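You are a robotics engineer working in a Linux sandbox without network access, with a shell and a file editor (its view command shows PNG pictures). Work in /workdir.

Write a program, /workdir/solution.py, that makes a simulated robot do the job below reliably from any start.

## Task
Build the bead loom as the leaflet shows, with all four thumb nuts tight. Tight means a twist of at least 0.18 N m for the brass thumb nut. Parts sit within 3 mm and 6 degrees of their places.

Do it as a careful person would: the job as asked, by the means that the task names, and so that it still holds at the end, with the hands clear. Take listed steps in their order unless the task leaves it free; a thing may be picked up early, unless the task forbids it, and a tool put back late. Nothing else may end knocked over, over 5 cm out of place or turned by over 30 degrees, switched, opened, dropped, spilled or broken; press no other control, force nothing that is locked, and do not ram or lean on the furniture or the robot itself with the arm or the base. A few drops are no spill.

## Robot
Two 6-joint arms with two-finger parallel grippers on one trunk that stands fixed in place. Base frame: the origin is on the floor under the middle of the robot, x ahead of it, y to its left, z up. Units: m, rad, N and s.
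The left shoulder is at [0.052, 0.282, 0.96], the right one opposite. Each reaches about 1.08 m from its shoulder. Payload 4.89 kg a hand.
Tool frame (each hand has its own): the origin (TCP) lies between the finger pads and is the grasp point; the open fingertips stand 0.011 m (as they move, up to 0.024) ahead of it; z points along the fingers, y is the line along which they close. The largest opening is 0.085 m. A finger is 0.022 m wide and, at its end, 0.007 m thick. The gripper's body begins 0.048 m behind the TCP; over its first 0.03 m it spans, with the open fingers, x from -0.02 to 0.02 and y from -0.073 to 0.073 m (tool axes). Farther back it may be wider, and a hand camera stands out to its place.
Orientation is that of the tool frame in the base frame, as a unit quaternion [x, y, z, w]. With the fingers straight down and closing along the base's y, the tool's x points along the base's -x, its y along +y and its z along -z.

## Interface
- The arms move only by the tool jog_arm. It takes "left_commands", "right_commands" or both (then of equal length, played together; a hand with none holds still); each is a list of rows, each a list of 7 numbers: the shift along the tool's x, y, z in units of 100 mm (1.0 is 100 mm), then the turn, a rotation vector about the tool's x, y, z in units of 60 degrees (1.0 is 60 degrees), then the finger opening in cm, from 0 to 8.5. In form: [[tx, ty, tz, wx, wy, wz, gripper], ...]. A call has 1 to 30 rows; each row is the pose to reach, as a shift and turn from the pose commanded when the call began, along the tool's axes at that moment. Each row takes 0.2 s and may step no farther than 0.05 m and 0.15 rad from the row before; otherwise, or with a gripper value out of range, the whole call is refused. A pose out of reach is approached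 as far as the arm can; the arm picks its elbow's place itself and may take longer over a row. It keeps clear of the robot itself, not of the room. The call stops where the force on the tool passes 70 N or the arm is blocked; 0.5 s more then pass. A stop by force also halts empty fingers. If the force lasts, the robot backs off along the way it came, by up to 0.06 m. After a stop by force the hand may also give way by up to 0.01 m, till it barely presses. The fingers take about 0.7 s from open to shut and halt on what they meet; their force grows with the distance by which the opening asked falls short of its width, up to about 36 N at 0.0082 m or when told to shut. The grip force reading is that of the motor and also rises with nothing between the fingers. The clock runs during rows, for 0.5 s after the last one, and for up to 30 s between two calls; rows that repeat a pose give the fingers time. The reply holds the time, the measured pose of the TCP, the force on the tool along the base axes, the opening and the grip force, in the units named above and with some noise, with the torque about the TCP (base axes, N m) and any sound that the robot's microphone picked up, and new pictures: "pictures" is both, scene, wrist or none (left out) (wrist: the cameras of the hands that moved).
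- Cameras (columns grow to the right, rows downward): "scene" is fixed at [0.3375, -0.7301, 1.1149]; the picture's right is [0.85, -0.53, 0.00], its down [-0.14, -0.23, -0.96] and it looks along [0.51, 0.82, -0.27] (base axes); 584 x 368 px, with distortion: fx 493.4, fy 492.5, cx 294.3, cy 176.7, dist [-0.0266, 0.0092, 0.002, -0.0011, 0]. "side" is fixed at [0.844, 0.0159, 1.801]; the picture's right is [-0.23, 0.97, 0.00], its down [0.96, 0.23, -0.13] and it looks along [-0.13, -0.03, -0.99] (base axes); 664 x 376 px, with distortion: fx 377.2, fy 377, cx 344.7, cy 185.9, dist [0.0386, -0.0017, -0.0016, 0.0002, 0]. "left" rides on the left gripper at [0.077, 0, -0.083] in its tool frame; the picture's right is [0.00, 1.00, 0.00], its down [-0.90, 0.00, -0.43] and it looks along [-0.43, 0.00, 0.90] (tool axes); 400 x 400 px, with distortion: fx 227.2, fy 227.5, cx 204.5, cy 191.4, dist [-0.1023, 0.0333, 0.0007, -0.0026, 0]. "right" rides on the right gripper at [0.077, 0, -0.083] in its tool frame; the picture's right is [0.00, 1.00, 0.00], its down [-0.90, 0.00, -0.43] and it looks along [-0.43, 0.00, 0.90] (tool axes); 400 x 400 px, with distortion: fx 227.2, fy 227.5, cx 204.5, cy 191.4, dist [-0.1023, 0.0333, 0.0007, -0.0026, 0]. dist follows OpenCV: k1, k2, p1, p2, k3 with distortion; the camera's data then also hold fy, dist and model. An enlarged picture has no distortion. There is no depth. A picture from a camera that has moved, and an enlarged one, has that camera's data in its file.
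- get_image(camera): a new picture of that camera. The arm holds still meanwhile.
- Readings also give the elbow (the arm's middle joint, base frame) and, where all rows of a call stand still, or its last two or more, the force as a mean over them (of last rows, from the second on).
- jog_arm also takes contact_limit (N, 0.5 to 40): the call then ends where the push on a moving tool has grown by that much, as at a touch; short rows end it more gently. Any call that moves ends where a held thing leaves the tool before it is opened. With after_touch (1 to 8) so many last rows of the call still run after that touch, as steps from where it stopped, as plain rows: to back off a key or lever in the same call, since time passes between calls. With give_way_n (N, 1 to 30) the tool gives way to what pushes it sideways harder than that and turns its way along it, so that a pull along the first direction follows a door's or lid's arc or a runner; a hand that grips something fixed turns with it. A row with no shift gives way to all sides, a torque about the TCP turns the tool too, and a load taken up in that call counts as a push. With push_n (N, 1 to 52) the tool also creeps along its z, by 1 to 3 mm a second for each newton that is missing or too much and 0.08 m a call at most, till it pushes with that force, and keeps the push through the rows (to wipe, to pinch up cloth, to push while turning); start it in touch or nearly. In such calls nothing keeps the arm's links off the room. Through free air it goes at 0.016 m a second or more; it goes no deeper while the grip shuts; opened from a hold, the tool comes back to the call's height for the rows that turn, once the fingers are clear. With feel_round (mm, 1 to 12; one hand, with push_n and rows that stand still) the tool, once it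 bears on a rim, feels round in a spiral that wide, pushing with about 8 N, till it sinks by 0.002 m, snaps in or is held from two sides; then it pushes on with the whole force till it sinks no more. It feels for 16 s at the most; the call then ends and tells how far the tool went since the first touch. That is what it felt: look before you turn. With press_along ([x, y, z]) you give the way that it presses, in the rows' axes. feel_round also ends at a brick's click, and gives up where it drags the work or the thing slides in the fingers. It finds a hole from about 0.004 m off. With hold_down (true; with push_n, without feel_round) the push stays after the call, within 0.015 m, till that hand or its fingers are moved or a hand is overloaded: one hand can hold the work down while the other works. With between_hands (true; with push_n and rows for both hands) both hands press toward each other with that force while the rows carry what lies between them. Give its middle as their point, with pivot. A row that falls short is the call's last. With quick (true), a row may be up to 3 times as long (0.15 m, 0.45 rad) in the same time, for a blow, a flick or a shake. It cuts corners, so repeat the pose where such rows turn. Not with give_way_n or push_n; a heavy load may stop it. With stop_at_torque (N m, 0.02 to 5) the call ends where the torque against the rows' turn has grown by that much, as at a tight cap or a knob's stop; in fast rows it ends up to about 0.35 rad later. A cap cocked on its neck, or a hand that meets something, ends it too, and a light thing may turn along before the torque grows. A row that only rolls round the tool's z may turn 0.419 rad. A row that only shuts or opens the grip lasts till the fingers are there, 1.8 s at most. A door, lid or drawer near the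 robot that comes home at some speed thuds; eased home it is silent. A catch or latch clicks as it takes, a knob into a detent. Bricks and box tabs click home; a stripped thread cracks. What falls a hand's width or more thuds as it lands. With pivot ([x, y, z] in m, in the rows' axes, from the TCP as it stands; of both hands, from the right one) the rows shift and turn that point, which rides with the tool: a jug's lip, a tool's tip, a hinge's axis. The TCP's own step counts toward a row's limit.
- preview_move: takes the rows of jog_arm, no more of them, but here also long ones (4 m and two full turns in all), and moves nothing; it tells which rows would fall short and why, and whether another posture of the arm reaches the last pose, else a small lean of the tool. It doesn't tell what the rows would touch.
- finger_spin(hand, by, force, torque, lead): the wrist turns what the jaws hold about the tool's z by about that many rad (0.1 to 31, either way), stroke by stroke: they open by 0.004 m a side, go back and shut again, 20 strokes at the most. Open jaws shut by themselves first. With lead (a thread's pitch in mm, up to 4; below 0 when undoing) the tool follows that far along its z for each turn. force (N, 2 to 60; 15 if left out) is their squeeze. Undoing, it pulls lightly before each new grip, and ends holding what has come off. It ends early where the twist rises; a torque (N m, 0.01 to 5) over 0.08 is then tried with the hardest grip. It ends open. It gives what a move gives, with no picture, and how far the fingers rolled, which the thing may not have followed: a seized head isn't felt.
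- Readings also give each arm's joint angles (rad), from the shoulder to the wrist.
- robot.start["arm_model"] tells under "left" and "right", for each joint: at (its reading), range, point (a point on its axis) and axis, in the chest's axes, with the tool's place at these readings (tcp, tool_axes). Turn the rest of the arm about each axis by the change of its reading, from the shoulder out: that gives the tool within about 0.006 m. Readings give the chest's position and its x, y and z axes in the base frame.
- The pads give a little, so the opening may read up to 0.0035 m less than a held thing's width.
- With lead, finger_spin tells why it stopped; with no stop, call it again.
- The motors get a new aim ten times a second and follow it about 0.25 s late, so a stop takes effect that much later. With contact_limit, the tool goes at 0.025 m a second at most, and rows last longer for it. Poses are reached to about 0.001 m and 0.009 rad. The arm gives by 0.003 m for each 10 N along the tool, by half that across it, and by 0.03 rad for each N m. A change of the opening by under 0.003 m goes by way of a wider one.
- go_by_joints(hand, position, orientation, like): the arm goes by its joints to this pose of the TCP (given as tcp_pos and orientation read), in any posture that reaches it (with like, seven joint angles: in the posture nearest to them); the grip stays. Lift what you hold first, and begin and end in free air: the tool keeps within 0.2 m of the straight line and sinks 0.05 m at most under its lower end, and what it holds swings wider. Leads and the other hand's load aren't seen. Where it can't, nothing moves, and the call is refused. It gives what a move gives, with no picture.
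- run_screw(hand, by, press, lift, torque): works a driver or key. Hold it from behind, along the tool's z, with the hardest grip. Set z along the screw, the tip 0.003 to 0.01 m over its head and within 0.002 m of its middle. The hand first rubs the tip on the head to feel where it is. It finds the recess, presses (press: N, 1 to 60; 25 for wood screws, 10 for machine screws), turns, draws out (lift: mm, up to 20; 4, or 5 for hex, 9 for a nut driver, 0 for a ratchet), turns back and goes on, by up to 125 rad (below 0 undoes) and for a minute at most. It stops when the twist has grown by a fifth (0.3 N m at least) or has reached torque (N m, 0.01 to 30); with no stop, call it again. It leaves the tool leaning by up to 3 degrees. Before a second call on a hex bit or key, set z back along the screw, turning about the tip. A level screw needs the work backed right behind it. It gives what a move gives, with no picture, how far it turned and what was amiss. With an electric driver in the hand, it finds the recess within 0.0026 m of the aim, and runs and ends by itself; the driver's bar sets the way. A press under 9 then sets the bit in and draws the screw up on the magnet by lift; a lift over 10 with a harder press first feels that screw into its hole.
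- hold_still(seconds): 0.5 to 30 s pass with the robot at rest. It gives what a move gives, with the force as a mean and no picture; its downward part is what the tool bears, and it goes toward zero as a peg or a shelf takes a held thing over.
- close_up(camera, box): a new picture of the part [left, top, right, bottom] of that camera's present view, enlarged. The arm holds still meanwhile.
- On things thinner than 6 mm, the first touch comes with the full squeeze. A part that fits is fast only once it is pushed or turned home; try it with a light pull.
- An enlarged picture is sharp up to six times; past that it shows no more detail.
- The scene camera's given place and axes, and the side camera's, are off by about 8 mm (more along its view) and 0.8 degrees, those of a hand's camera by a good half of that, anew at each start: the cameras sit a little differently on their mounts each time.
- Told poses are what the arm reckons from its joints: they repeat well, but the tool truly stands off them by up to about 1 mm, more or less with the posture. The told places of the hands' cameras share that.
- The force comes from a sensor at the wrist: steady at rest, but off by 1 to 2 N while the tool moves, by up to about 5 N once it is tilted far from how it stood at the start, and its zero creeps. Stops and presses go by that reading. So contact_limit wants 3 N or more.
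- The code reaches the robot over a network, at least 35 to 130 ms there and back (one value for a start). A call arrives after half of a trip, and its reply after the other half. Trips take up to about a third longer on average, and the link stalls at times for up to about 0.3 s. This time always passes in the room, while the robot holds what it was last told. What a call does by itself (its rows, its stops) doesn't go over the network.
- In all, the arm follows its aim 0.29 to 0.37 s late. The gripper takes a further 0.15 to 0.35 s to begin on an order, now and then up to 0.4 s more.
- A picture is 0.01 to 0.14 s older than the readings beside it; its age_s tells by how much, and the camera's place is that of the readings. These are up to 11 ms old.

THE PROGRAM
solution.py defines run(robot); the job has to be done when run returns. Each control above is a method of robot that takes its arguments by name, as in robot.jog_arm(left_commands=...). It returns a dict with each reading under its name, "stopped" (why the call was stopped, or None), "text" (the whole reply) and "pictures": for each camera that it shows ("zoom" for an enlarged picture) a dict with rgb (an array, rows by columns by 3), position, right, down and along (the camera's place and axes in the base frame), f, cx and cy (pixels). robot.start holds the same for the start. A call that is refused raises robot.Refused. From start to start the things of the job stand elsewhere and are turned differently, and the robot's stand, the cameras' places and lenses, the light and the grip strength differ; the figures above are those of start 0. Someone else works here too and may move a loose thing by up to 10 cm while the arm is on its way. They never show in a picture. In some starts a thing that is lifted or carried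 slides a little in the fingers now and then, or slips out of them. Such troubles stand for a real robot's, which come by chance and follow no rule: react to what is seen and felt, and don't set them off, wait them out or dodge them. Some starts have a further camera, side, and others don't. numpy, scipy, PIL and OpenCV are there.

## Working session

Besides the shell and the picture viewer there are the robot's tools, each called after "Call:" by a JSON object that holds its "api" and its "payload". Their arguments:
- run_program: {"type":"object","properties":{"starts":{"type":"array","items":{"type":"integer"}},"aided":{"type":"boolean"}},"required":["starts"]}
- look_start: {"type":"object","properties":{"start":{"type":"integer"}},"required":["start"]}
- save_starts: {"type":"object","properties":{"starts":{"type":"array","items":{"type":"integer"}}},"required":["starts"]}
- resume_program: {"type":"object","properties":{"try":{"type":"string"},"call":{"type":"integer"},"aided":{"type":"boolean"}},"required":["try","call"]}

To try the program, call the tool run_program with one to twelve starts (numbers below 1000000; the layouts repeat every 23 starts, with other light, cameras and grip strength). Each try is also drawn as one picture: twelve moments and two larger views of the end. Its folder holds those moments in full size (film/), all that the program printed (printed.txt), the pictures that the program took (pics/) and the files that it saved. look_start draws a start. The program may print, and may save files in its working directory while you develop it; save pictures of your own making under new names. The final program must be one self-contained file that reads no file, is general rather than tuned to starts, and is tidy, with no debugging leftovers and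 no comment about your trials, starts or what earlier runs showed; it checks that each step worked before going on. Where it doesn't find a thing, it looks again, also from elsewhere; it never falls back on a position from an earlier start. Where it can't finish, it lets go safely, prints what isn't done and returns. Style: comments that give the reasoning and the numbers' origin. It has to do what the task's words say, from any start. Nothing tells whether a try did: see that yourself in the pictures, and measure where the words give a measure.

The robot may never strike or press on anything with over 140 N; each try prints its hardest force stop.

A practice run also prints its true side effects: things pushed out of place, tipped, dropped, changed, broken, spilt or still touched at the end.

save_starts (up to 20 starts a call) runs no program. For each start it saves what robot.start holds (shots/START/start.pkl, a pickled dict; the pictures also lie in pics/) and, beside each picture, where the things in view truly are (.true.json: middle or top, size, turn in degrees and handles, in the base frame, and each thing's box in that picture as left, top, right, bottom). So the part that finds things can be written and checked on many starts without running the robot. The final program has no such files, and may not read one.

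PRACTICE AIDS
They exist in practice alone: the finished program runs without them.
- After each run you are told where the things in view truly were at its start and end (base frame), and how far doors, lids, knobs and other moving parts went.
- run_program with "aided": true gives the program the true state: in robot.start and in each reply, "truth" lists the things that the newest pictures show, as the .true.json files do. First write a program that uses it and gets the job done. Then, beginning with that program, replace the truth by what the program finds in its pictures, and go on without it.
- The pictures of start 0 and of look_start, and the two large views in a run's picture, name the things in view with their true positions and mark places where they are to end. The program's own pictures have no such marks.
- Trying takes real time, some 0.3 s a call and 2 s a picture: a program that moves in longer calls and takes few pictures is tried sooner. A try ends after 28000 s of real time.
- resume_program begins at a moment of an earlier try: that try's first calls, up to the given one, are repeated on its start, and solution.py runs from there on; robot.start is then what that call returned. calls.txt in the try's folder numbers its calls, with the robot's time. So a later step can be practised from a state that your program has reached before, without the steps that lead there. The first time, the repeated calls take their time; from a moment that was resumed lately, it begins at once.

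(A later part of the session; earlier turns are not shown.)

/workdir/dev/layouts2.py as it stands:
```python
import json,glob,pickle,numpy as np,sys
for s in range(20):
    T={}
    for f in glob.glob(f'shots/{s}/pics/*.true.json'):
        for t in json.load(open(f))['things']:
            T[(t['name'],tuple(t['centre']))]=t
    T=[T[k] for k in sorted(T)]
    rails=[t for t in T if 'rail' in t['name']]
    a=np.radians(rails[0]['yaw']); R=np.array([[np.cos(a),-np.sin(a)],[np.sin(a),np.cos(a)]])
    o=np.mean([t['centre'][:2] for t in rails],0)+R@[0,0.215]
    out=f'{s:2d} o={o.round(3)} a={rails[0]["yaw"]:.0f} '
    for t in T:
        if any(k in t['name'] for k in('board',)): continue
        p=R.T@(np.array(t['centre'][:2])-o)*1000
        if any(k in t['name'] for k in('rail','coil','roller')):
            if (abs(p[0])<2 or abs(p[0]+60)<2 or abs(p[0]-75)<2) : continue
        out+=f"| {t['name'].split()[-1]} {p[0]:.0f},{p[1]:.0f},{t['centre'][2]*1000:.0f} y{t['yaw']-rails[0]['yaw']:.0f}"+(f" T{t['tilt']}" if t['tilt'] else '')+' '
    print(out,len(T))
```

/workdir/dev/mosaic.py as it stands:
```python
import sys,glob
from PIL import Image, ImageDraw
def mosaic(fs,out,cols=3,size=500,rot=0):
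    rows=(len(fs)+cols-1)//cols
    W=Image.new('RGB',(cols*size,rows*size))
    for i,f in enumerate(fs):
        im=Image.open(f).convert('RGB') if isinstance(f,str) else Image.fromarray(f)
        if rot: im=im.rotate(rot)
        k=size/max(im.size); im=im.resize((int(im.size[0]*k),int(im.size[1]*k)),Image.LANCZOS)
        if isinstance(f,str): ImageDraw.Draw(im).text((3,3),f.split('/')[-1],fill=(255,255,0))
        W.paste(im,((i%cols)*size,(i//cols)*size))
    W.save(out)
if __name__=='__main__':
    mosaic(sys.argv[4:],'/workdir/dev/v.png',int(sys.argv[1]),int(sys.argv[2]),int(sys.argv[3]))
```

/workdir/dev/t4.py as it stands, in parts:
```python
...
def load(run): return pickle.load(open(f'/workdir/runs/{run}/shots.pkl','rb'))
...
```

```bash
cd /workdir; cat src/f_arm.py; cat dev/build.sh; cat dev/common.py
```

```text
# ---------------------------------------------------------------- arms
DOWN = pose(axes=np.diag([-1.0, 1.0, -1.0]))  # fingers down, the hand camera toward the robot
OPEN = 85 * MM
ROLL_LIMIT = 2.95  # the last joint ends at 3.05 rad


class Trouble(Exception):
    """A step did not go as planned; the job looks again and makes a new attempt."""


def lean_and_yaw(tool):
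    """Split a tool pose into a yaw about the vertical and, after it, a lean of the fingers."""
    lean = turn_between(-Z, tool[:3, 2])
    return turn_vector(lean), heading(-lean.T @ tool[:3, 0])


class Arm:
    def __init__(self, robot, readings, name):
        self.robot, self.readings, self.name = robot, readings, name
        model = robot.start["arm_model"][name]
        points, axes = np.array(model["point"]), np.array(model["axis"])
        hinge, wrist = axes[1], axes[5] * ((points[6] - points[5]) @ axes[5])
        self.shoulder = np.array(robot.start["chest position"]) + points[0]
        self.span = sum(np.linalg.norm(np.cross(points[b] - points[a], hinge)) for a, b in ((1, 3), (3, 4)))
        self.offset = (points[5] - points[0]) @ hinge
        self.wrist_link = np.linalg.norm(wrist)
        self.tool_length = np.linalg.norm(model["tcp"] - points[5] - wrist)
        self.aim = self.tool
        self.opening = self.width
        self.camera = inverse(self.tool) @ View(robot.start["pictures"][name]).told
        self.mount = Thing(None, np.eye(4))
        self.calibrated = False

    @property
    def tool(self):
        return pose(self.read("tcp_pos"), Rotation.from_quat(self.read("orientation")).as_matrix())

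    @property
    def width(self):
        return float(self.read("grip_width"))

    def read(self, key):
        return np.array(self.readings[f"{self.name}_{key}"])

    def note(self, reply):
        self.readings.update(reply)
        return reply

    def posture(self, tool):
        """Spare reach, roll of the last joint and nearness to the wrist's singularity at a tool pose."""
        fingers = tool[:3, 2]
        wrist = tool[:3, 3] - self.tool_length * fingers - self.shoulder
        bearing = heading(wrist) - np.arcsin(np.clip(self.offset / np.hypot(*wrist[:2]), -1, 1))
        hinge = np.array([-np.sin(bearing), np.cos(bearing), 0])
        link = unit(np.cross(fingers, hinge))
        stretch = np.linalg.norm(np.cross(wrist - self.wrist_link * link, hinge))
        roll = np.arctan2(np.cross(link, tool[:3, 0]) @ fingers, -link @ tool[:3, 0])
        return min(self.span - stretch, stretch - 0.25), roll, abs(fingers @ hinge)

    def spare(self, *tools):
        """The least spare reach over some tool poses; below 0 where a joint does not allow one."""
        postures = [self.posture(tool) for tool in tools]
        return min(reach if abs(roll) < ROLL_LIMIT and sideways < 0.9 else -1 for reach, roll, sideways in postures)

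    def route(self, start, goal, step):
        """Poses along a straight line, gently started and ended, rolling the way that the joint allows."""
        (lean, yaw), (end_lean, end_yaw) = lean_and_yaw(start), lean_and_yaw(goal)
        way = goal[:3, 3] - start[:3, 3]
        nearest = (end_yaw - yaw + np.pi) % (2 * np.pi) - np.pi
        options = []
        for sweep in (nearest, nearest - np.copysign(2 * np.pi, nearest)):
            rows = max(np.linalg.norm(way) / step, (abs(sweep) + np.linalg.norm(end_lean - lean)) / 0.14)
            count = int(np.ceil(1.25 * rows + 1e-6))
            t = np.arange(1, count + 1) / count
            poses = [pose(start[:3, 3] + s * way, turn(lean + s * (end_lean - lean)) @ turn((yaw + s * sweep) * Z))
                     @ DOWN for s in t - 0.25 * np.sin(2 * np.pi * t) / (2 * np.pi)]
            rolls = np.unwrap([self.posture(p)[1] for p in (start, *poses)])
            options.append((max(np.abs(rolls).max(), ROLL_LIMIT + 0.08), poses))
        return min(options, key=lambda option: option[0])[1]

    def play(self, poses, **options):
        """Send tool poses as rows. Returns why the arm stopped early, or None."""
        while poses:
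            rows, back = [], inverse(self.aim)
            for target in poses[:30]:
                step = back @ target
                if rows and np.linalg.norm(turn_vector(step)) > 2.8:
                    break
                rows.append([*map(float, step[:3, 3] / 0.1), *map(float, turn_vector(step) / (np.pi / 3)),
                             float(np.clip(self.opening, 0, OPEN) * 100)])
            reply = self.note(self.robot.jog_arm(**{f"{self.name}_commands": rows}, **options))
            self.aim, poses = poses[len(rows) - 1], poses[len(rows):]
            if reply["stopped"] or "push_n" in options:
                self.aim = self.tool
                return reply["stopped"]
        return None

    def move(self, *goals, opening=None, step=0.045):
        """Go through poses in free air and come to rest."""
        if opening is not None:
            self.opening = opening
        poses = [self.aim]
        for goal in goals:
            poses += self.route(poses[-1], goal, step)
        stopped = self.play(poses[1:] + poses[-1:])
        error = inverse(self.aim) @ self.tool
        if stopped or np.linalg.norm(error[:3, 3]) > 6 * MM:
            self.aim = self.tool
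            raise Trouble(f"the {self.name} arm did not arrive ({stopped or 'out of reach'})")
        # Rows count from the commanded pose, which is never told; let the readings pull its estimate along.
        self.aim = self.aim @ pose(0.25 * error[:3, 3], turn(0.25 * turn_vector(error)))

    def look(self, box=None):
        if box is None:
            picture = self.note(self.robot.get_image(camera=self.name))["pictures"][self.name]
        else:
            picture = self.note(self.robot.close_up(camera=self.name, box=box))["pictures"]["zoom"]
        return View(picture, self.mount, self.tool, self.width)

    def viewpoint(self, target, distance, yaw, slant):
        """The tool pose in reach that comes nearest to seeing a point from this distance, yaw and slant."""
        options = itertools.product((0, 0.15, 0.3, 0.45, 0.6), (0, 0.3, -0.3, 0.6, -0.6, 0.9, -0.9), (1, 0.85, 1.2))
        for more, aside, scale in sorted(options, key=lambda o: o[0] + 0.4 * abs(o[1]) + abs(o[2] - 1)):
            sight = spin(Z, yaw + aside) @ spin(Y, -slant - more) @ pose(axes=np.column_stack([Y, X, -Z]))
            tool = pose(target) @ sight @ shift(z=-distance * scale) @ inverse(self.camera)
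            if self.spare(tool) > 0.012 and tool[2, 3] > target[2] + 0.135:
                return tool
        return None
#!/bin/bash
# build.sh [extra files]: concatenates the sources (and development extras) into solution.py
cd /workdir; cat src/*.py "$@" > solution.py; python3 -m py_compile solution.py
import sys,glob,pickle,time
sys.path.insert(0,'/workdir/dev')
for f in sorted(glob.glob('/workdir/src/[a-e]_*.py')): exec(compile(open(f).read(),f,'exec'))
from mosaic import mosaic
np.set_printoptions(precision=2,suppress=True,linewidth=170)
SH={'base':BASE,'dish':DISH,'side':SIDE,'rail':RAIL,'roller':ROLLER,'bar':COIL,'nut':NUT,'board':BOARD}
def from_truth(t):
    sh=SH.get(t['name'].split()[-1])
    if sh is None: return None
    p=np.array(t['centre'],float); yaw=np.radians(t['yaw'])
    if sh is BASE: p[2]-=0.042
    if sh is BOARD: p[2]=0.75; yaw+=np.pi/2
    if sh in(ROLLER,COIL): yaw+=np.pi/2
    return Thing(sh,pose(p,turn(Z*yaw)))
def mkview(s,mounts):
    h=s['cam']; r=s['read']
    if h not in('left','right'): return View(s['pic'])
    tool=pose(r[h+'_tcp_pos'],Rotation.from_quat(r[h+'_orientation']).as_matrix())
    v=View(s['pic'],mounts[h],[Thing(make_hand(round(r[h+'_grip_width']*1000)),tool)]); v.opening=r[h+'_grip_width']; return v
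def overlay(v,things,k=3,crop=None,found=None):
    im=cv2.resize(v.rgb,None,fx=k,fy=k,interpolation=cv2.INTER_CUBIC)
    for t in things:
        P,_,o=t.shape.edges_from(apply(inverse(t.frame),v.frame[:3,3]))
        W=apply(t.frame,P); s=v.shows(W,things+v.hands if t.shape.name!='pads' else [])
        for (u,w),oo in zip((v.project(W[s])+0.5)*k-0.5,o[s]):
            cv2.circle(im,(int(u*16),int(w*16)),int(16*1.1),(255,0,0) if oo.any() else (0,255,0),-1,cv2.LINE_AA,4)
    if crop: im=im[crop[1]*k:crop[3]*k,crop[0]*k:crop[2]*k]
    return im
def show(t): return f"{t.shape.name} {t.position*1000} rot {np.degrees(turn_vector(t.frame))} s={t.support:.2f}"

def truths(S):
    T=[]
    for s in S:
        for t in s['truth']:
            th=from_truth(t)
            if th and th.shape is not BOARD and not any(o.shape is th.shape and np.linalg.norm(o.position-th.position)<0.01 for o in T):
                th.tilt=t['tilt'] if th.shape not in(ROLLER,COIL) else 0
                if th.shape is SIDE and th.tilt>80: th.frame=th.frame@spin(X,np.pi/2)
                T.append(th)
    rails=[t for t in T if t.shape is RAIL]
    return Thing(BOARD,pose([*np.mean([t.position[:2] for t in rails],0),0.75],rails[0].frame[:3,:3])@shift(y=0.215)),T
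RUNS=sorted(glob.glob('/workdir/runs/012_*'))+['/workdir/runs/008_start13']

import json
def startview(r,h,mount):
    j=json.load(open(f'{r}/pics/000_{h}.json')); j['rgb']=cv2.imread(f'{r}/pics/000_{h}.png')[...,::-1]
    st=pickle.load(open('/workdir/shots/%s/start.pkl'%r.split('start')[-1],'rb'))
    if h not in('left','right'): return View(st['pictures'][h])
    tool=pose(st[h+'_tcp_pos'],Rotation.from_quat(st[h+'_orientation']).as_matrix())
    return View(st['pictures'][h],mount,[Thing(make_hand(85),tool)])

def calibrated(r):
    S=pickle.load(open(r+'/shots.pkl','rb'))
    board,T=truths(S); cams={h:Camera() for h in('left','right')}
    V=[mkview(s,cams) for s in S]
    for h in cams:
        W=[v for v in V if v.camera is cams[h]]
        if not W: continue
        v0=startview(r,h,cams[h]); pads=(v0,Thing(make_pads(0.085),v0.hands[0].frame))
        find_pads(*pads); b=Thing(BOARD,board.frame)
        fit([b],W,[0.01,0.01,0.01,1e-4,1e-4,0.02],[10,6,3,2],pads=pads)
        cams[h].learn_felt(W)
    return V,b,T,S
```

```bash
cd /workdir; cat dev/x_proto3.py; cat dev/x_survey.py; cat dev/t14.py; ls runs; python3 dev/layouts2.py
```

```text
import pickle,time,traceback
LOG=open('log.txt','w')
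np.set_printoptions(precision=1,suppress=True,linewidth=170)
def log(*a): print(*a,file=LOG,flush=True)
SH={'base':BASE,'dish':DISH,'side':SIDE,'rail':RAIL,'roller':ROLLER,'bar':COIL,'nut':NUT,'board':BOARD}
def from_truth(t):
    sh=SH.get(t['name'].split()[-1])
    if sh is None: return None
    p=np.array(t['centre'],float); yaw=np.radians(t['yaw'])
    if sh is BASE: p[2]-=0.042
    if sh is BOARD: p[2]=0.75; yaw+=np.pi/2
    if sh in(ROLLER,COIL): yaw+=np.pi/2
    return Thing(sh,pose(p,turn(Z*yaw)))
def run(robot):
    shots=[]
    try: go(robot,shots)
    except Exception: log(traceback.format_exc()); print(traceback.format_exc())
    pickle.dump(shots,open('shots.pkl','wb'))
def go(robot,shots):
    log(sorted(robot.start.keys()))
    robot.start.setdefault('arm_model',{'left': {'at': [0.18099, 0.05568, 0.0, 1.83068, 1.88618, 1.57045, 0.18099], 'range': [[-2.96706, 2.96706], [-1.65806, 1.95477], [0.0, 0.0], [0.03491, 2.86234], [-1.15192, 4.76475], [-2.96706, 2.96706], [-3.05433, 3.05433]], 'point': [[0.06, 0.42, 0.0], [0.0352, 0.2843, 0.0], [0.0352, 0.2843, 0.0], [0.082, 0.4089, 0.4243], [0.4486, 0.3418, 0.3027], [0.4257, 0.2168, 0.3027], [0.524, 0.1988, 0.2027]], 'axis': [[0.0, 0.0, -1.0], [0.18, 0.9837, 0.0], [0.0, 0.0, 0.0], [0.18, 0.9837, 0.0], [-0.18, -0.9837, 0.0], [0.9837, -0.18, -0.0001], [0.0002, 0.0003, 1.0]], 'slides': [False, False, False, False, False, False, False], 'tcp': [0.524, 0.1988, 0.0606], 'tool_axes': [[-1.0, 0.0, 0.0002], [0.0, 1.0, -0.0003], [-0.0002, -0.0003, -1.0]]}, 'right': {'at': [0.01047, 0.39375, 0.0, 1.41302, 1.80642, 1.5708, 0.01117], 'range': [[-2.96706, 2.96706], [-1.65806, 1.95477], [0.0, 0.0], [0.03491, 2.86234], [-1.15192, 4.76475], [-2.96706, 2.96706], [-3.05433, 3.05433]], 'point': [[0.06, -0.42, 0.0], [0.0586, -0.282, 0.0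], [0.0586, -0.282, 0.0], [0.223, -0.4113, 0.3925], [0.6041, -0.4073, 0.3008], [0.6028, -0.2803, 0.3008], [0.7027, -0.2792, 0.2008]], 'axis': [[0.0, 0.0, 1.0], [-0.0105, 0.9999, 0.0], [0.0, 0.0, 0.0], [-0.0105, 0.9999, 0.0], [0.0105, -0.9999, 0.0], [-0.9999, -0.0105, 0.0005], [-0.0005, -0.0001, -1.0]], 'slides': [False, False, False, False, False, False, False], 'tcp': [0.7027, -0.2793, 0.0587], 'tool_axes': [[-1.0, 0.0006, 0.0005], [0.0006, 1.0, -0.0001], [-0.0005, -0.0001, -1.0]]}}); robot.start.setdefault('chest position',[0,0,0.9603])
    pics={h:robot.get_image(camera=h) for h in('left','right')}
    robot.start.update(pics['right']); robot.start['pictures']={h:pics[h]['pictures'][h] for h in pics}
    readings=dict(robot.start)
    L,R=[Arm(robot,readings,h) for h in('left','right')]
    T0=time.time()
    def brief(a,tag):
        log(tag,'t',readings['t'],'real %.0f'%(time.time()-T0),a.tool[:3,3]*1000,'F',a.read('contact_force'),'T',list(a.read('torque')),'w',a.width,a.read('grip_force'),readings.get('stopped'))
        for l in readings['text'].split('\n'):
            if not l.startswith(('t:','left_','right_','chest','left joints','right joints')): log('   >>',l[:400])
    known={}
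    def truth(cam='side'):
        r=robot.get_image(camera=cam); return r['truth']
    def find(sh,near,cam='side'):
        T=truth(cam); c=[(np.linalg.norm(from_truth(t).position[:2]-np.array(near)[:2]),i) for i,t in enumerate(T) if from_truth(t) and from_truth(t).shape is sh]
        t=T[min(c)[1]]; log('  truth',t['name'],t['centre'],t['yaw'],t['tilt'],'d %.1f'%(1000*min(c)[0])); return from_truth(t)
    def shot(a,tag):
        r=a.note(robot.get_image(camera=a.name))
        shots.append(dict(tag=tag,cam=a.name,pic=r['pictures'][a.name],truth=r['truth'],read={k:v for k,v in readings.items() if k not in('pictures','truth','arm_model')}))
    def up(f,h): return shift(z=h)@f
    def at(f,z): return up(f,z-f[2,3])
    def park(a): a.move(at(a.aim,0.9),pose(a.shoulder+[0.40,0,0.05])@DOWN)
    def grip(a,w):
        a.opening=w; a.play([a.aim])
    def lower(a,goal,step,limit):
        n=max(1,int(np.ceil(np.linalg.norm(goal[:3,3]-a.aim[:3,3])/step)))
        return a.play([pose(a.aim[:3,3]+(goal[:3,3]-a.aim[:3,3])*k/n,goal[:3,:3]) for k in range(1,n+1)],contact_limit=limit)
    def pick(a,tool,w,tag):
        log('PICK',tag,'spare',a.spare(tool,at(tool,0.9)))
        a.move(at(a.aim,max(a.aim[2,3],0.92)),at(tool,0.9),opening=w); shot(a,tag+' hover')
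        a.move(tool); shot(a,tag+' low'); grip(a,0); brief(a,'gripped')
        a.move(up(tool,0.03),step=0.02); a.move(at(tool,0.92)); brief(a,'lifted'); shot(a,tag+' held')
    def place(a,tool,enter,w,tag):
        log('PLACE',tag,'spare',a.spare(tool,at(tool,0.92)))
        a.move(at(tool,0.92),up(tool,enter+0.006)); shot(a,tag+' over'); brief(a,'over')
        if enter>0.012:
            lower(a,up(tool,enter-0.008),0.002,6); brief(a,'entered')
            lower(a,up(tool,0.003),0.02,8); brief(a,'slid')
        lower(a,up(tool,-0.003),0.0015,4); brief(a,'seated'); shot(a,tag+' seated')
        grip(a,w); a.move(up(a.aim,0.06)); shot(a,tag+' after')


    B=pose([0.817,0.024,0.75],turn(Z*np.radians(89.0)))
    def raw(a,poses,ops,**kw):
        back=inverse(a.aim); rows=[]
        for p,o in zip(poses,ops):
            st=back@p; rows.append([*map(float,st[:3,3]/0.1),*map(float,turn_vector(st)/(np.pi/3)),o*100])
        a.note(robot.jog_arm(**{a.name+'_commands':rows},**kw)); a.aim=a.tool
    def wiggle(a,n,r,push):
        c=a.aim; ps=[shift(r*min(1,(k+1)/6)*np.cos(k*0.9),r*min(1,(k+1)/6)*np.sin(k*0.9))@c for k in range(n-1)]+[c]
        raw(a,ps,[0]*n,push_n=push,press_along=[0,0,1])
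    a=R; c=at(a.aim,0.8459); a.move(c); grip(a,0); brief(a,'regripped')
    try: wiggle(a,14,0.001,4)
    except robot.Refused as e: log('refused',e); raw(a,[a.aim]*3,[0]*3,push_n=4)
    brief(a,'wiggled'); c=at(a.aim,0.849)
    for dx,dy in ((0,0),(-0.8,0),(0.8,0),(0,-0.8),(0,0.8),(0,0)):
        a.move(at(a.aim,0.849),shift(dx*MM,dy*MM)@c); lower(a,at(a.aim,0.838),0.0015,4); brief(a,f'probe {dx} {dy}')
        if a.tool[2,3]>0.843:
            if dx+dy<0: raw(a,[a.aim]*3,[0]*3,push_n=8,feel_round=2); brief(a,'   felt')
            else: wiggle(a,14,0.001,4); brief(a,'   wiggled')
    grip(a,0.03); a.move(at(a.aim,0.88)); park(R); find(BASE,B[:3,3])
    s=find(RAIL,[0.81,-0.215]); f=s.frame if s.frame[0,0]>0 else s.frame@spin(Z,np.pi); g=shift(z=-4*MM+fingertip(0.016))@DOWN
    pick(R,f@g,0.036,'rail'); t=B@shift(0,40*MM,(PLATE+54.5)*MM)@g
    a.move(at(t,0.92),up(t,0.017)); wiggle(a,24,0.001,4); brief(a,'rail 2 wiggled'); grip(a,0.03); a.move(at(a.aim,0.9)); park(R); find(RAIL,t[:3,3])
    base=find(BASE,B[:3,3]); B[:2,3]=base.position[:2]
    def stroke(a,angle,rate,lead,grip_,back,**kw):
        n=int(np.ceil(abs(angle)/rate)); rows=[[0,0,0,0,0,0,grip_]]
        rows+=[[0,0,lead*k/n*10,0,0,angle*k/n/(np.pi/3),grip_] for k in range(1,n+1)]
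        if back:
            rows+=[rows[-1][:6]+[3.4]]+[[0,0,lead*10,0,0,angle*(1-k/n)/(np.pi/3),3.4] for k in range(1,n+1)]
        r=a.note(robot.jog_arm(**{a.name+'_commands':rows},**kw)); a.aim=a.tool; return r
    def nuts(cam):
        for t in truth(cam):
            if ('nut' in t['name'] and t['centre'][2]>0.8) or 'base' in t['name']: log('     ',t['name'],t['centre'],t['yaw'],t['tilt'])
    for a,near,(u,v),gr in((L,[0.628,0.077],(50,40),2.2),(R,[0.661,0.016],(-50,40),0)):
        s=find(NUT,near); g=shift(z=-2*MM+fingertip(0.026))@DOWN
        pick(a,pose(s.position)@g,0.045,'nut')
        t=pose(apply(B,np.array([u,v,STUD_TOP+7])*MM))@g
        roll=a.posture(t)[1]; log('roll',roll,a.posture(t@spin(Z,0.3))[1])
        sg=np.sign(a.posture(t@spin(Z,0.3))[1]-roll)
        t=t@spin(Z,(-2.85*sg-roll)*sg)
        a.move(at(t,0.9),up(t,0.006)); lower(a,up(t,-0.006),0.001,4); brief(a,'nut on stud'); log(a.read('joint angles').tolist())
        for k in range(9):
            r=stroke(a,5.7,0.41,0.0009+(0.001 if k==0 else 0),gr,True,stop_at_torque=0.12); brief(a,f'stroke {k}'); log(a.read('joint angles').tolist()); nuts(a.name)
            if r['stopped']: break
        a.note(robot.hold_still(seconds=1)); brief(a,'still')
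        grip(a,0.034); a.move(t@shift(z=t[2,3]-a.aim[2,3])@spin(Z,2.0)); a.note(robot.hold_still(seconds=1)); brief(a,'open still')
        for k in range(6):
            r=stroke(a,0.12,0.03,0,0,False); brief(a,f'tight {k}'); a.note(robot.hold_still(seconds=0.5)); brief(a,'  still'); nuts(a.name)
            if abs(a.read('torque')[2])>0.36: break
        grip(a,0.045); a.move(at(a.aim,0.9)); park(a)

import pickle,time
def run(robot):
    t0=time.time()
    readings=dict(robot.start)
    arms={h:Arm(robot,readings,h) for h in('left','right')}
    T=robot.start['truth']
    rails=[t for t in T if 'rail' in t['name']]
    yaw=np.radians(rails[0]['yaw'])
    board=pose([*np.mean([t['centre'][:2] for t in rails],0),0.75],turn(Z*yaw))@shift(y=0.215)
    shots=[]
    use=[h for h in arms if arms[h].spare(board@shift(-0.1,0,0.1)@DOWN)>0]
    for sg in(1,-1):
        h=use[0] if sg==1 else use[-1]
        a=arms[h]; o=arms['right' if h=='left' else 'left']
        o.move(pose(o.shoulder+[0.40,0,0.05])@DOWN)
        for x,y,d,dy,sl in ((-0.02,0.36,0.33,0,0.35),(0.0,0.24,0.30,0.8,0.25),(-0.02,0.19,0.33,0,0.35),(-0.02,0.02,0.33,0,0.35),(0.0,0.10,0.30,-1.0,0.3)):
            tool=a.viewpoint(apply(board,[x,y*sg,0]),d,yaw+dy*sg,sl)
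            if tool is None: print('no view',h,y); continue
            try: a.move(tool)
            except Trouble as e: print(e); continue
            r=a.note(robot.get_image(camera=h))
            shots.append(dict(tag='survey',cam=h,pic=r['pictures'][h],truth=r['truth']+T,read={k:v for k,v in readings.items() if k not in('pictures','truth','arm_model')}))
    pickle.dump(shots,open('shots.pkl','wb'))
    print('wall',round(t0%10000),round(time.time()%10000),use)
from common import *
for r in (RUNS if len(sys.argv)<2 else [x for x in RUNS if x.split('start')[-1] in sys.argv[1:]]):
    V,b,T,S=calibrated(r); print(r[-8:],b.position*1000)
    B=Bench(b.frame)
    known=[]
    for sh,n in((BASE,1),(SIDE,2),(DISH,1),(RAIL,2),(ROLLER,2),(COIL,2),(NUT,4)):
        t0=time.time(); F=B.search(sh,n,V,known); known+=F[:n]
        out=[]
        for k,f in enumerate(F):
            t=min((t for t in T if t.shape is sh),key=lambda t:np.linalg.norm(t.position-f.position))
            e=(f.position-t.position)*1000
            out.append(('' if k<n else '  X')+'[s%.2f e%s t%.0f/%d]'%(f.support,'%.1f,%.1f'%(np.hypot(*e[:2]),e[2]),np.degrees(np.arccos(min(1,f.frame[2,2]))),t.tilt))
        print('  ',sh.name[:6],'%.1fs'%(time.time()-t0),*out)
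    if len(sys.argv)>1: mosaic([overlay(v,known) for v in V],'v.png',4,490)
002_start0
003_start0
004_start0
005_start18
006_start18
007_start0
007_start15
008_start13
008_start2
009_start18
010_start18
011_start18
012_start1
012_start11
012_start17
012_start2
012_start5
012_start7
012_start9
 0 o=[0.81  0.025] a=0 | base 65,0,792 y-90 | nut -180,-58,747 y70 | nut -175,-123,749 y-35 T22 | nut -62,-135,757 y47 | nut -41,-73,757 y-61 | side 0,190,775 y0 | side 0,245,775 y0 | dish -112,-3,759 y77  15
 1 o=[0.858 0.031] a=0 | base 64,0,792 y-90 | nut -159,91,757 y2 | nut -112,-145,757 y-69 | nut -43,-150,757 y51 | nut -8,-346,757 y-63 | side -70,262,775 y-177 | side -1,190,775 y0 | dish -82,7,759 y28  14
 2 o=[0.625 0.52 ] a=45 | base 66,-0,792 y-90 | nut -190,34,747 y-17 | nut -195,-121,747 y-4 | nut -86,-147,757 y-194 | nut -107,-352,757 y33 | side -70,267,775 y0 | side -0,190,775 y0 | dish -74,75,759 y-90  14
 3 o=[0.81  0.025] a=0 | base 65,0,792 y-90 | nut -197,-135,747 y49 | nut -191,-64,747 y55 | nut -187,-184,747 y-83 | nut -44,129,757 y133 | side 0,190,775 y0 | side 0,245,775 y0 | dish -133,56,759 y168  15
 4 o=[0.81  0.125] a=0 | base 65,0,792 y-90 | nut -176,-226,749 y87 T23 | nut -151,-138,757 y-22 | nut -103,-90,757 y-124 | nut 43,-394,747 y-142 | side -33,204,775 y-177 | side 0,245,775 y0 | dish -64,104,759 y-69  15
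 5 o=[ 0.86  -0.025] a=0 | base 65,-0,792 y-90 | nut -175,160,749 y-81 T22 | nut -121,-346,757 y146 | nut -42,-71,757 y141 | nut -23,-14,757 y-26 | side 0,190,775 y0 | side 53,411,748 y173 T90 | dish -182,-84,755 y-88 T13  14
 6 o=[0.81  0.075] a=0 | base 65,0,792 y-90 | nut -182,-158,747 y-165 | nut -148,-33,757 y22 | nut -142,105,757 y-20 | nut -42,-107,757 y97 | side 0,190,775 y0 | side 0,245,775 y0 | dish -59,7,759 y87  15
 7 o=[0.86  0.025] a=0 | base 65,0,792 y-90 | nut -180,165,747 y92 | nut -173,-248,752 y-98 T63 | nut -172,85,752 y64 T56 | nut -127,13,757 y-80 | side 0,190,775 y0 | side 0,245,775 y0 | dish -69,92,759 y151  14
 8 o=[0.81  0.075] a=0 | base 65,0,792 y-90 | nut -191,97,747 y-27 | nut -189,40,747 y-111 | nut -158,-122,757 y-71 | nut -149,-344,757 y72 | side 0,190,775 y0 | side 0,245,775 y0 | dish -59,88,759 y88  15
 9 o=[0.86  0.075] a=0 | base 65,0,792 y-90 | nut -174,-168,751 y-98 T47 | nut -159,-325,757 y-162 | nut -153,-79,757 y-115 | nut 14,264,757 y111 | side -79,391,748 y-180 T90 | side 0,190,775 y0 | dish -126,102,759 y35  15
10 o=[ 0.86  -0.025] a=0 | base 65,-0,792 y-90 | nut -174,-231,750 y158 T47 | nut -138,-59,757 y-114 | nut -104,-341,757 y-97 | nut -37,-3,757 y-177 | side 0,190,775 y0 | side 0,245,775 y0 | dish -44,93,759 y-76  15
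11 o=[0.86  0.075] a=0 | base 65,0,792 y-90 | nut -173,197,751 y-155 T51 | nut -163,-109,757 y81 | nut -100,-370,749 y-76 T23 | nut -61,-143,757 y12 | side -32,262,775 y6 | side 0,190,775 y0 | dish -113,43,759 y147  15
12 o=[0.86  0.025] a=0 | base 65,0,792 y-90 | nut -182,3,747 y-176 | nut -178,-272,749 y83 T16 | nut -174,162,751 y-117 T47 | nut -24,-113,757 y-27 | side 0,190,775 y0 | side 85,400,748 y179 T90 | dish -54,13,759 y-67  14
13 o=[0.86  0.125] a=0 | base 46,13,792 y92 | nut -153,-93,757 y159 | nut -106,-34,757 y-126 | nut -89,192,757 y96 | nut 78,-378,747 y164 | side -162,228,775 y96 | side 120,390,748 y174 T90 | dish -75,75,759 y-90  15
14 o=[0.81  0.125] a=0 | base 65,0,792 y-90 | nut -175,-17,749 y60 T23 | nut -132,129,757 y-179 | nut -99,-16,757 y-62 | nut -18,-392,747 y107 | side 0,190,775 y0 | side 0,245,775 y0 | dish -84,-109,759 y-132  15
15 o=[ 0.81  -0.025] a=0 | base 65,-0,792 y-90 | nut -193,61,747 y121 | nut -173,-236,751 y84 T52 | nut -148,100,757 y-173 | nut -119,-115,757 y-14 | side 0,190,775 y0 | side 121,393,765 y-17 | dish -75,75,759 y-90  15
16 o=[ 0.81  -0.025] a=0 | base 65,-0,792 y-90 | nut -185,-4,747 y21 | nut -178,45,749 y67 T16 | nut -157,-295,757 y53 | nut -54,-82,757 y-3 | side -53,380,765 y179 | side 0,190,775 y0 | dish -154,-106,759 y69  14
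17 o=[0.81  0.075] a=0 | base 65,0,792 y-90 | nut -173,210,751 y156 T54 | nut -74,154,757 y17 | nut -43,-375,747 y-22 | nut -20,81,757 y-2 | side 0,190,775 y0 | side 0,245,775 y0 | dish -111,380,755 y-172 T11  14
18 o=[0.81  0.025] a=0 | base 65,0,792 y-90 | nut -182,52,747 y-143 | nut -174,176,751 y-82 T47 | nut -149,-9,757 y-102 | nut -52,-357,757 y104 | side 0,190,775 y0 | side 0,245,775 y0 | dish -107,-97,759 y1  15
19 o=[ 0.81  -0.025] a=0 | base 65,-0,792 y-90 | nut -190,62,747 y-108 | nut -187,-191,747 y-45 | nut -95,-375,747 y140 | nut -21,117,757 y-73 | side 0,190,775 y0 | side 0,245,775 y0 | dish -85,22,759 y-178  15
```

```bash
cd /workdir; cat dev/x_proto2.py; ls runs/011* runs/010* | head -60; head -50 runs/011*/calls.txt; python3 -c "
import pickle
s=pickle.load(open('shots/0/start.pkl','rb'));print(s.keys()); print(s['pictures']['left'].keys()); print(s['text'][:1500])
import json;print(json.load(open('shots/0/pics/000_scene.true.json')) if 0 else '')
"; ls shots/0 shots/0/pics
```

```text
import pickle,time,traceback
LOG=open('log.txt','w')
np.set_printoptions(precision=1,suppress=True,linewidth=170)
def log(*a): print(*a,file=LOG,flush=True)
SH={'base':BASE,'dish':DISH,'side':SIDE,'rail':RAIL,'roller':ROLLER,'bar':COIL,'nut':NUT,'board':BOARD}
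def from_truth(t):
    sh=SH.get(t['name'].split()[-1])
    if sh is None: return None
    p=np.array(t['centre'],float); yaw=np.radians(t['yaw'])
    if sh is BASE: p[2]-=0.042
    if sh is BOARD: p[2]=0.75; yaw+=np.pi/2
    if sh in(ROLLER,COIL): yaw+=np.pi/2
    return Thing(sh,pose(p,turn(Z*yaw)))
def run(robot):
    shots=[]
    try: go(robot,shots)
    except Exception: log(traceback.format_exc()); print(traceback.format_exc())
    pickle.dump(shots,open('shots.pkl','wb'))
def go(robot,shots):
    log(sorted(robot.start.keys()))
    robot.start.setdefault('arm_model',{'left': {'at': [0.18099, 0.05568, 0.0, 1.83068, 1.88618, 1.57045, 0.18099], 'range': [[-2.96706, 2.96706], [-1.65806, 1.95477], [0.0, 0.0], [0.03491, 2.86234], [-1.15192, 4.76475], [-2.96706, 2.96706], [-3.05433, 3.05433]], 'point': [[0.06, 0.42, 0.0], [0.0352, 0.2843, 0.0], [0.0352, 0.2843, 0.0], [0.082, 0.4089, 0.4243], [0.4486, 0.3418, 0.3027], [0.4257, 0.2168, 0.3027], [0.524, 0.1988, 0.2027]], 'axis': [[0.0, 0.0, -1.0], [0.18, 0.9837, 0.0], [0.0, 0.0, 0.0], [0.18, 0.9837, 0.0], [-0.18, -0.9837, 0.0], [0.9837, -0.18, -0.0001], [0.0002, 0.0003, 1.0]], 'slides': [False, False, False, False, False, False, False], 'tcp': [0.524, 0.1988, 0.0606], 'tool_axes': [[-1.0, 0.0, 0.0002], [0.0, 1.0, -0.0003], [-0.0002, -0.0003, -1.0]]}, 'right': {'at': [0.01047, 0.39375, 0.0, 1.41302, 1.80642, 1.5708, 0.01117], 'range': [[-2.96706, 2.96706], [-1.65806, 1.95477], [0.0, 0.0], [0.03491, 2.86234], [-1.15192, 4.76475], [-2.96706, 2.96706], [-3.05433, 3.05433]], 'point': [[0.06, -0.42, 0.0], [0.0586, -0.282, 0.0], [0.0586, -0.282, 0.0], [0.223, -0.4113, 0.3925], [0.6041, -0.4073, 0.3008], [0.6028, -0.2803, 0.3008], [0.7027, -0.2792, 0.2008]], 'axis': [[0.0, 0.0, 1.0], [-0.0105, 0.9999, 0.0], [0.0, 0.0, 0.0], [-0.0105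, 0.9999, 0.0], [0.0105, -0.9999, 0.0], [-0.9999, -0.0105, 0.0005], [-0.0005, -0.0001, -1.0]], 'slides': [False, False, False, False, False, False, False], 'tcp': [0.7027, -0.2793, 0.0587], 'tool_axes': [[-1.0, 0.0006, 0.0005], [0.0006, 1.0, -0.0001], [-0.0005, -0.0001, -1.0]]}}); robot.start.setdefault('chest position',[0,0,0.9603])
    pics={h:robot.get_image(camera=h) for h in('left','right')}
    robot.start.update(pics['right']); robot.start['pictures']={h:pics[h]['pictures'][h] for h in pics}
    readings=dict(robot.start)
    L,R=[Arm(robot,readings,h) for h in('left','right')]
    T0=time.time()
    def brief(a,tag):
        log(tag,'t',readings['t'],'real %.0f'%(time.time()-T0),a.tool[:3,3]*1000,'F',a.read('contact_force'),'T',list(a.read('torque')),'w',a.width,a.read('grip_force'),readings.get('stopped'))
        for l in readings['text'].split('\n'):
            if not l.startswith(('t:','left_','right_','chest','left joints','right joints')): log('   >>',l[:400])
    known={}
    def truth(cam='side'):
        r=robot.get_image(camera=cam); return r['truth']
    def find(sh,near,cam='side'):
        T=truth(cam); c=[(np.linalg.norm(from_truth(t).position[:2]-np.array(near)[:2]),i) for i,t in enumerate(T) if from_truth(t) and from_truth(t).shape is sh]
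        t=T[min(c)[1]]; log('  truth',t['name'],t['centre'],t['yaw'],t['tilt'],'d %.1f'%(1000*min(c)[0])); return from_truth(t)
    def shot(a,tag):
        r=a.note(robot.get_image(camera=a.name))
        shots.append(dict(tag=tag,cam=a.name,pic=r['pictures'][a.name],truth=r['truth'],read={k:v for k,v in readings.items() if k not in('pictures','truth','arm_model')}))
    def up(f,h): return shift(z=h)@f
    def at(f,z): return up(f,z-f[2,3])
    def park(a): a.move(at(a.aim,0.9),pose(a.shoulder+[0.40,0,0.05])@DOWN)
    def grip(a,w):
        a.opening=w; a.play([a.aim])
    def lower(a,goal,step,limit):
        n=max(1,int(np.ceil(np.linalg.norm(goal[:3,3]-a.aim[:3,3])/step)))
        return a.play([pose(a.aim[:3,3]+(goal[:3,3]-a.aim[:3,3])*k/n,goal[:3,:3]) for k in range(1,n+1)],contact_limit=limit)
    def pick(a,tool,w,tag):
        log('PICK',tag,'spare',a.spare(tool,at(tool,0.9)))
        a.move(at(a.aim,max(a.aim[2,3],0.92)),at(tool,0.9),opening=w); shot(a,tag+' hover')
        a.move(tool); shot(a,tag+' low'); grip(a,0); brief(a,'gripped')
        a.move(up(tool,0.03),step=0.02); a.move(at(tool,0.92)); brief(a,'lifted'); shot(a,tag+' held')
    def place(a,tool,enter,w,tag):
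        log('PLACE',tag,'spare',a.spare(tool,at(tool,0.92)))
        a.move(at(tool,0.92),up(tool,enter+0.006)); shot(a,tag+' over'); brief(a,'over')
        if enter>0.012:
            lower(a,up(tool,enter-0.008),0.002,6); brief(a,'entered')
            lower(a,up(tool,0.003),0.02,8); brief(a,'slid')
        lower(a,up(tool,-0.003),0.0015,4); brief(a,'seated'); shot(a,tag+' seated')
        grip(a,w); a.move(up(a.aim,0.06)); shot(a,tag+' after')

    B=pose([0.817,0.024,0.75],turn(Z*np.radians(89.0)))
    park(R)
    for y,v in((-0.215,40),):
        s=find(RAIL,[0.81,y]); f=s.frame if s.frame[0,0]>0 else s.frame@spin(Z,np.pi); g=shift(x=-0.0,z=-4*MM+fingertip(0.016))@DOWN
        pick(R,f@g,0.036,'rail'); tgt=B@shift(0,v*MM,(PLATE+54.5)*MM)
        place(R,tgt@g,(STUD_TOP-PLATE-50)*MM,0.03,'rail'); park(R); find(RAIL,tgt[:3,3])
    for a,near,(u,v),kw in((L,[0.628,0.077],(50,40),dict(torque=0.3)),(R,[0.661,0.016],(-50,40),dict(torque=0.25,force=30)),(R,[0.758,-0.332],(-50,-40),dict(torque=0.4,force=8))):
        s=find(NUT,near); g=shift(z=-4*MM+fingertip(0.026))@DOWN
        pick(a,pose(s.position)@g,0.045,'nut')
        t=pose(apply(B,np.array([u,v,STUD_TOP+7])*MM))@g
        a.move(at(t,0.9),up(t,0.006)); shot(a,'nut over'); lower(a,up(t,-0.006),0.001,4); brief(a,'nut on stud'); shot(a,'nut on'); 
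        for k in range(3):
            a.note(robot.finger_spin(hand=a.name,by=31,lead=1.0,**kw)); a.aim=a.tool; brief(a,'spin'); shot(a,'nut spun')
            for t in shots[-1]['truth']:
                if 'nut' in t['name'] or 'base' in t['name']: log('     ',{k:v for k,v in t.items() if k not in('box','size')})
            if 'twist' in readings['text'] or 'torque' in (readings['stopped'] or ''): break
        a.opening=0.045; a.move(up(a.aim,0.06)); park(a)
runs/010_start18:
calls.txt
film
film.png
log.txt
pics
printed.txt
shots.pkl
solution.py

runs/011_start18:
calls.txt
film
film.png
log.txt
pics
printed.txt
shots.pkl
solution.py
1 2.9 s jog_arm
2 5.7 s jog_arm
3 5.7 s get_image
4 9.7 s jog_arm
5 9.8 s get_image
6 11.3 s jog_arm
7 11.4 s get_image
8 12.9 s jog_arm
9 14.2 s jog_arm
10 14.3 s get_image
11 16.1 s jog_arm
12 18.2 s jog_arm
13 20.8 s jog_arm
14 22.5 s jog_arm
15 26.4 s jog_arm
16 26.5 s get_image
17 26.6 s get_image
18 30.8 s jog_arm
19 30.8 s get_image
20 32.6 s jog_arm
21 32.6 s get_image
22 34.9 s jog_arm
23 36.2 s jog_arm
24 37.9 s jog_arm
25 38.0 s get_image
26 42.5 s jog_arm
27 42.6 s get_image
28 45.7 s jog_arm
29 45.8 s get_image
30 47.1 s jog_arm
31 48.5 s jog_arm
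32 48.5 s get_image
33 53.3 s jog_arm
34 53.4 s get_image
35 53.5 s get_image
36 57.4 s jog_arm
37 57.5 s get_image
38 59.0 s jog_arm
39 59.1 s get_image
40 60.6 s jog_arm
41 62.0 s jog_arm
42 63.5 s jog_arm
43 63.6 s get_image
44 64.7 s jog_arm
45 68.8 s jog_arm
46 68.9 s get_image
47 71.3 s jog_arm
48 72.5 s jog_arm
49 73.8 s jog_arm
50 73.8 s get_image
dict_keys(['stopped', 'text', 't', 'left_tcp_pos', 'left_orientation', 'left_contact_force', 'left_torque', 'left_grip_width', 'left_grip_force', 'left_joint angles', 'left_elbow', 'right_tcp_pos', 'right_orientation', 'right_contact_force', 'right_torque', 'right_grip_width', 'right_grip_force', 'right_joint angles', 'right_elbow', 'chest position', 'chest axes', 'pictures', 'arm_model'])
dict_keys(['position', 'right', 'down', 'along', 'f', 'cx', 'cy', 'fy', 'dist', 'model', 'age_s', 'rgb'])
t: 0.0
left_tcp_pos: [0.5865, 0.2534, 1.023]
left_orientation: [0.0, 1.0, 0.0, 0.0]
left_contact_force: [0.0, 0.0, 0.0]
left_torque: [0.0, 0.0, 0.0]
left_grip_width: 0.085
left_grip_force: 0.1
left_joint angles: [0.061, 0.145, 0.0, 1.726, 1.871, 1.571, 0.061]
left_elbow: [0.121, 0.409, 1.3811]
right_tcp_pos: [0.5117, -0.3081, 1.0912]
right_orientation: [-0.001, 1.0, 0.0, -0.001]
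right_contact_force: [0.0, 0.0, 0.0]
right_torque: [0.0, 0.0, 0.0]
right_grip_width: 0.085
right_grip_force: 0.1
right_joint angles: [-0.049, -0.101, 0.0, 1.799, 1.696, 1.571, -0.051]
right_elbow: [0.0169, -0.4109, 1.3829]
chest position: [-0.0, 0.0001, 0.9603]
chest axes: [[1.0, 0.0, 0.0], [0.0, 1.0, 0.0], [0.0, 0.0, 1.0]]

shots/0:
pics
start.pkl

shots/0/pics:
000_left.json
000_left.png
000_left.true.json
000_right.json
000_right.png
000_right.true.json
000_scene.json
000_scene.png
000_scene.true.json
000_side.json
000_side.png
000_side.true.json
```

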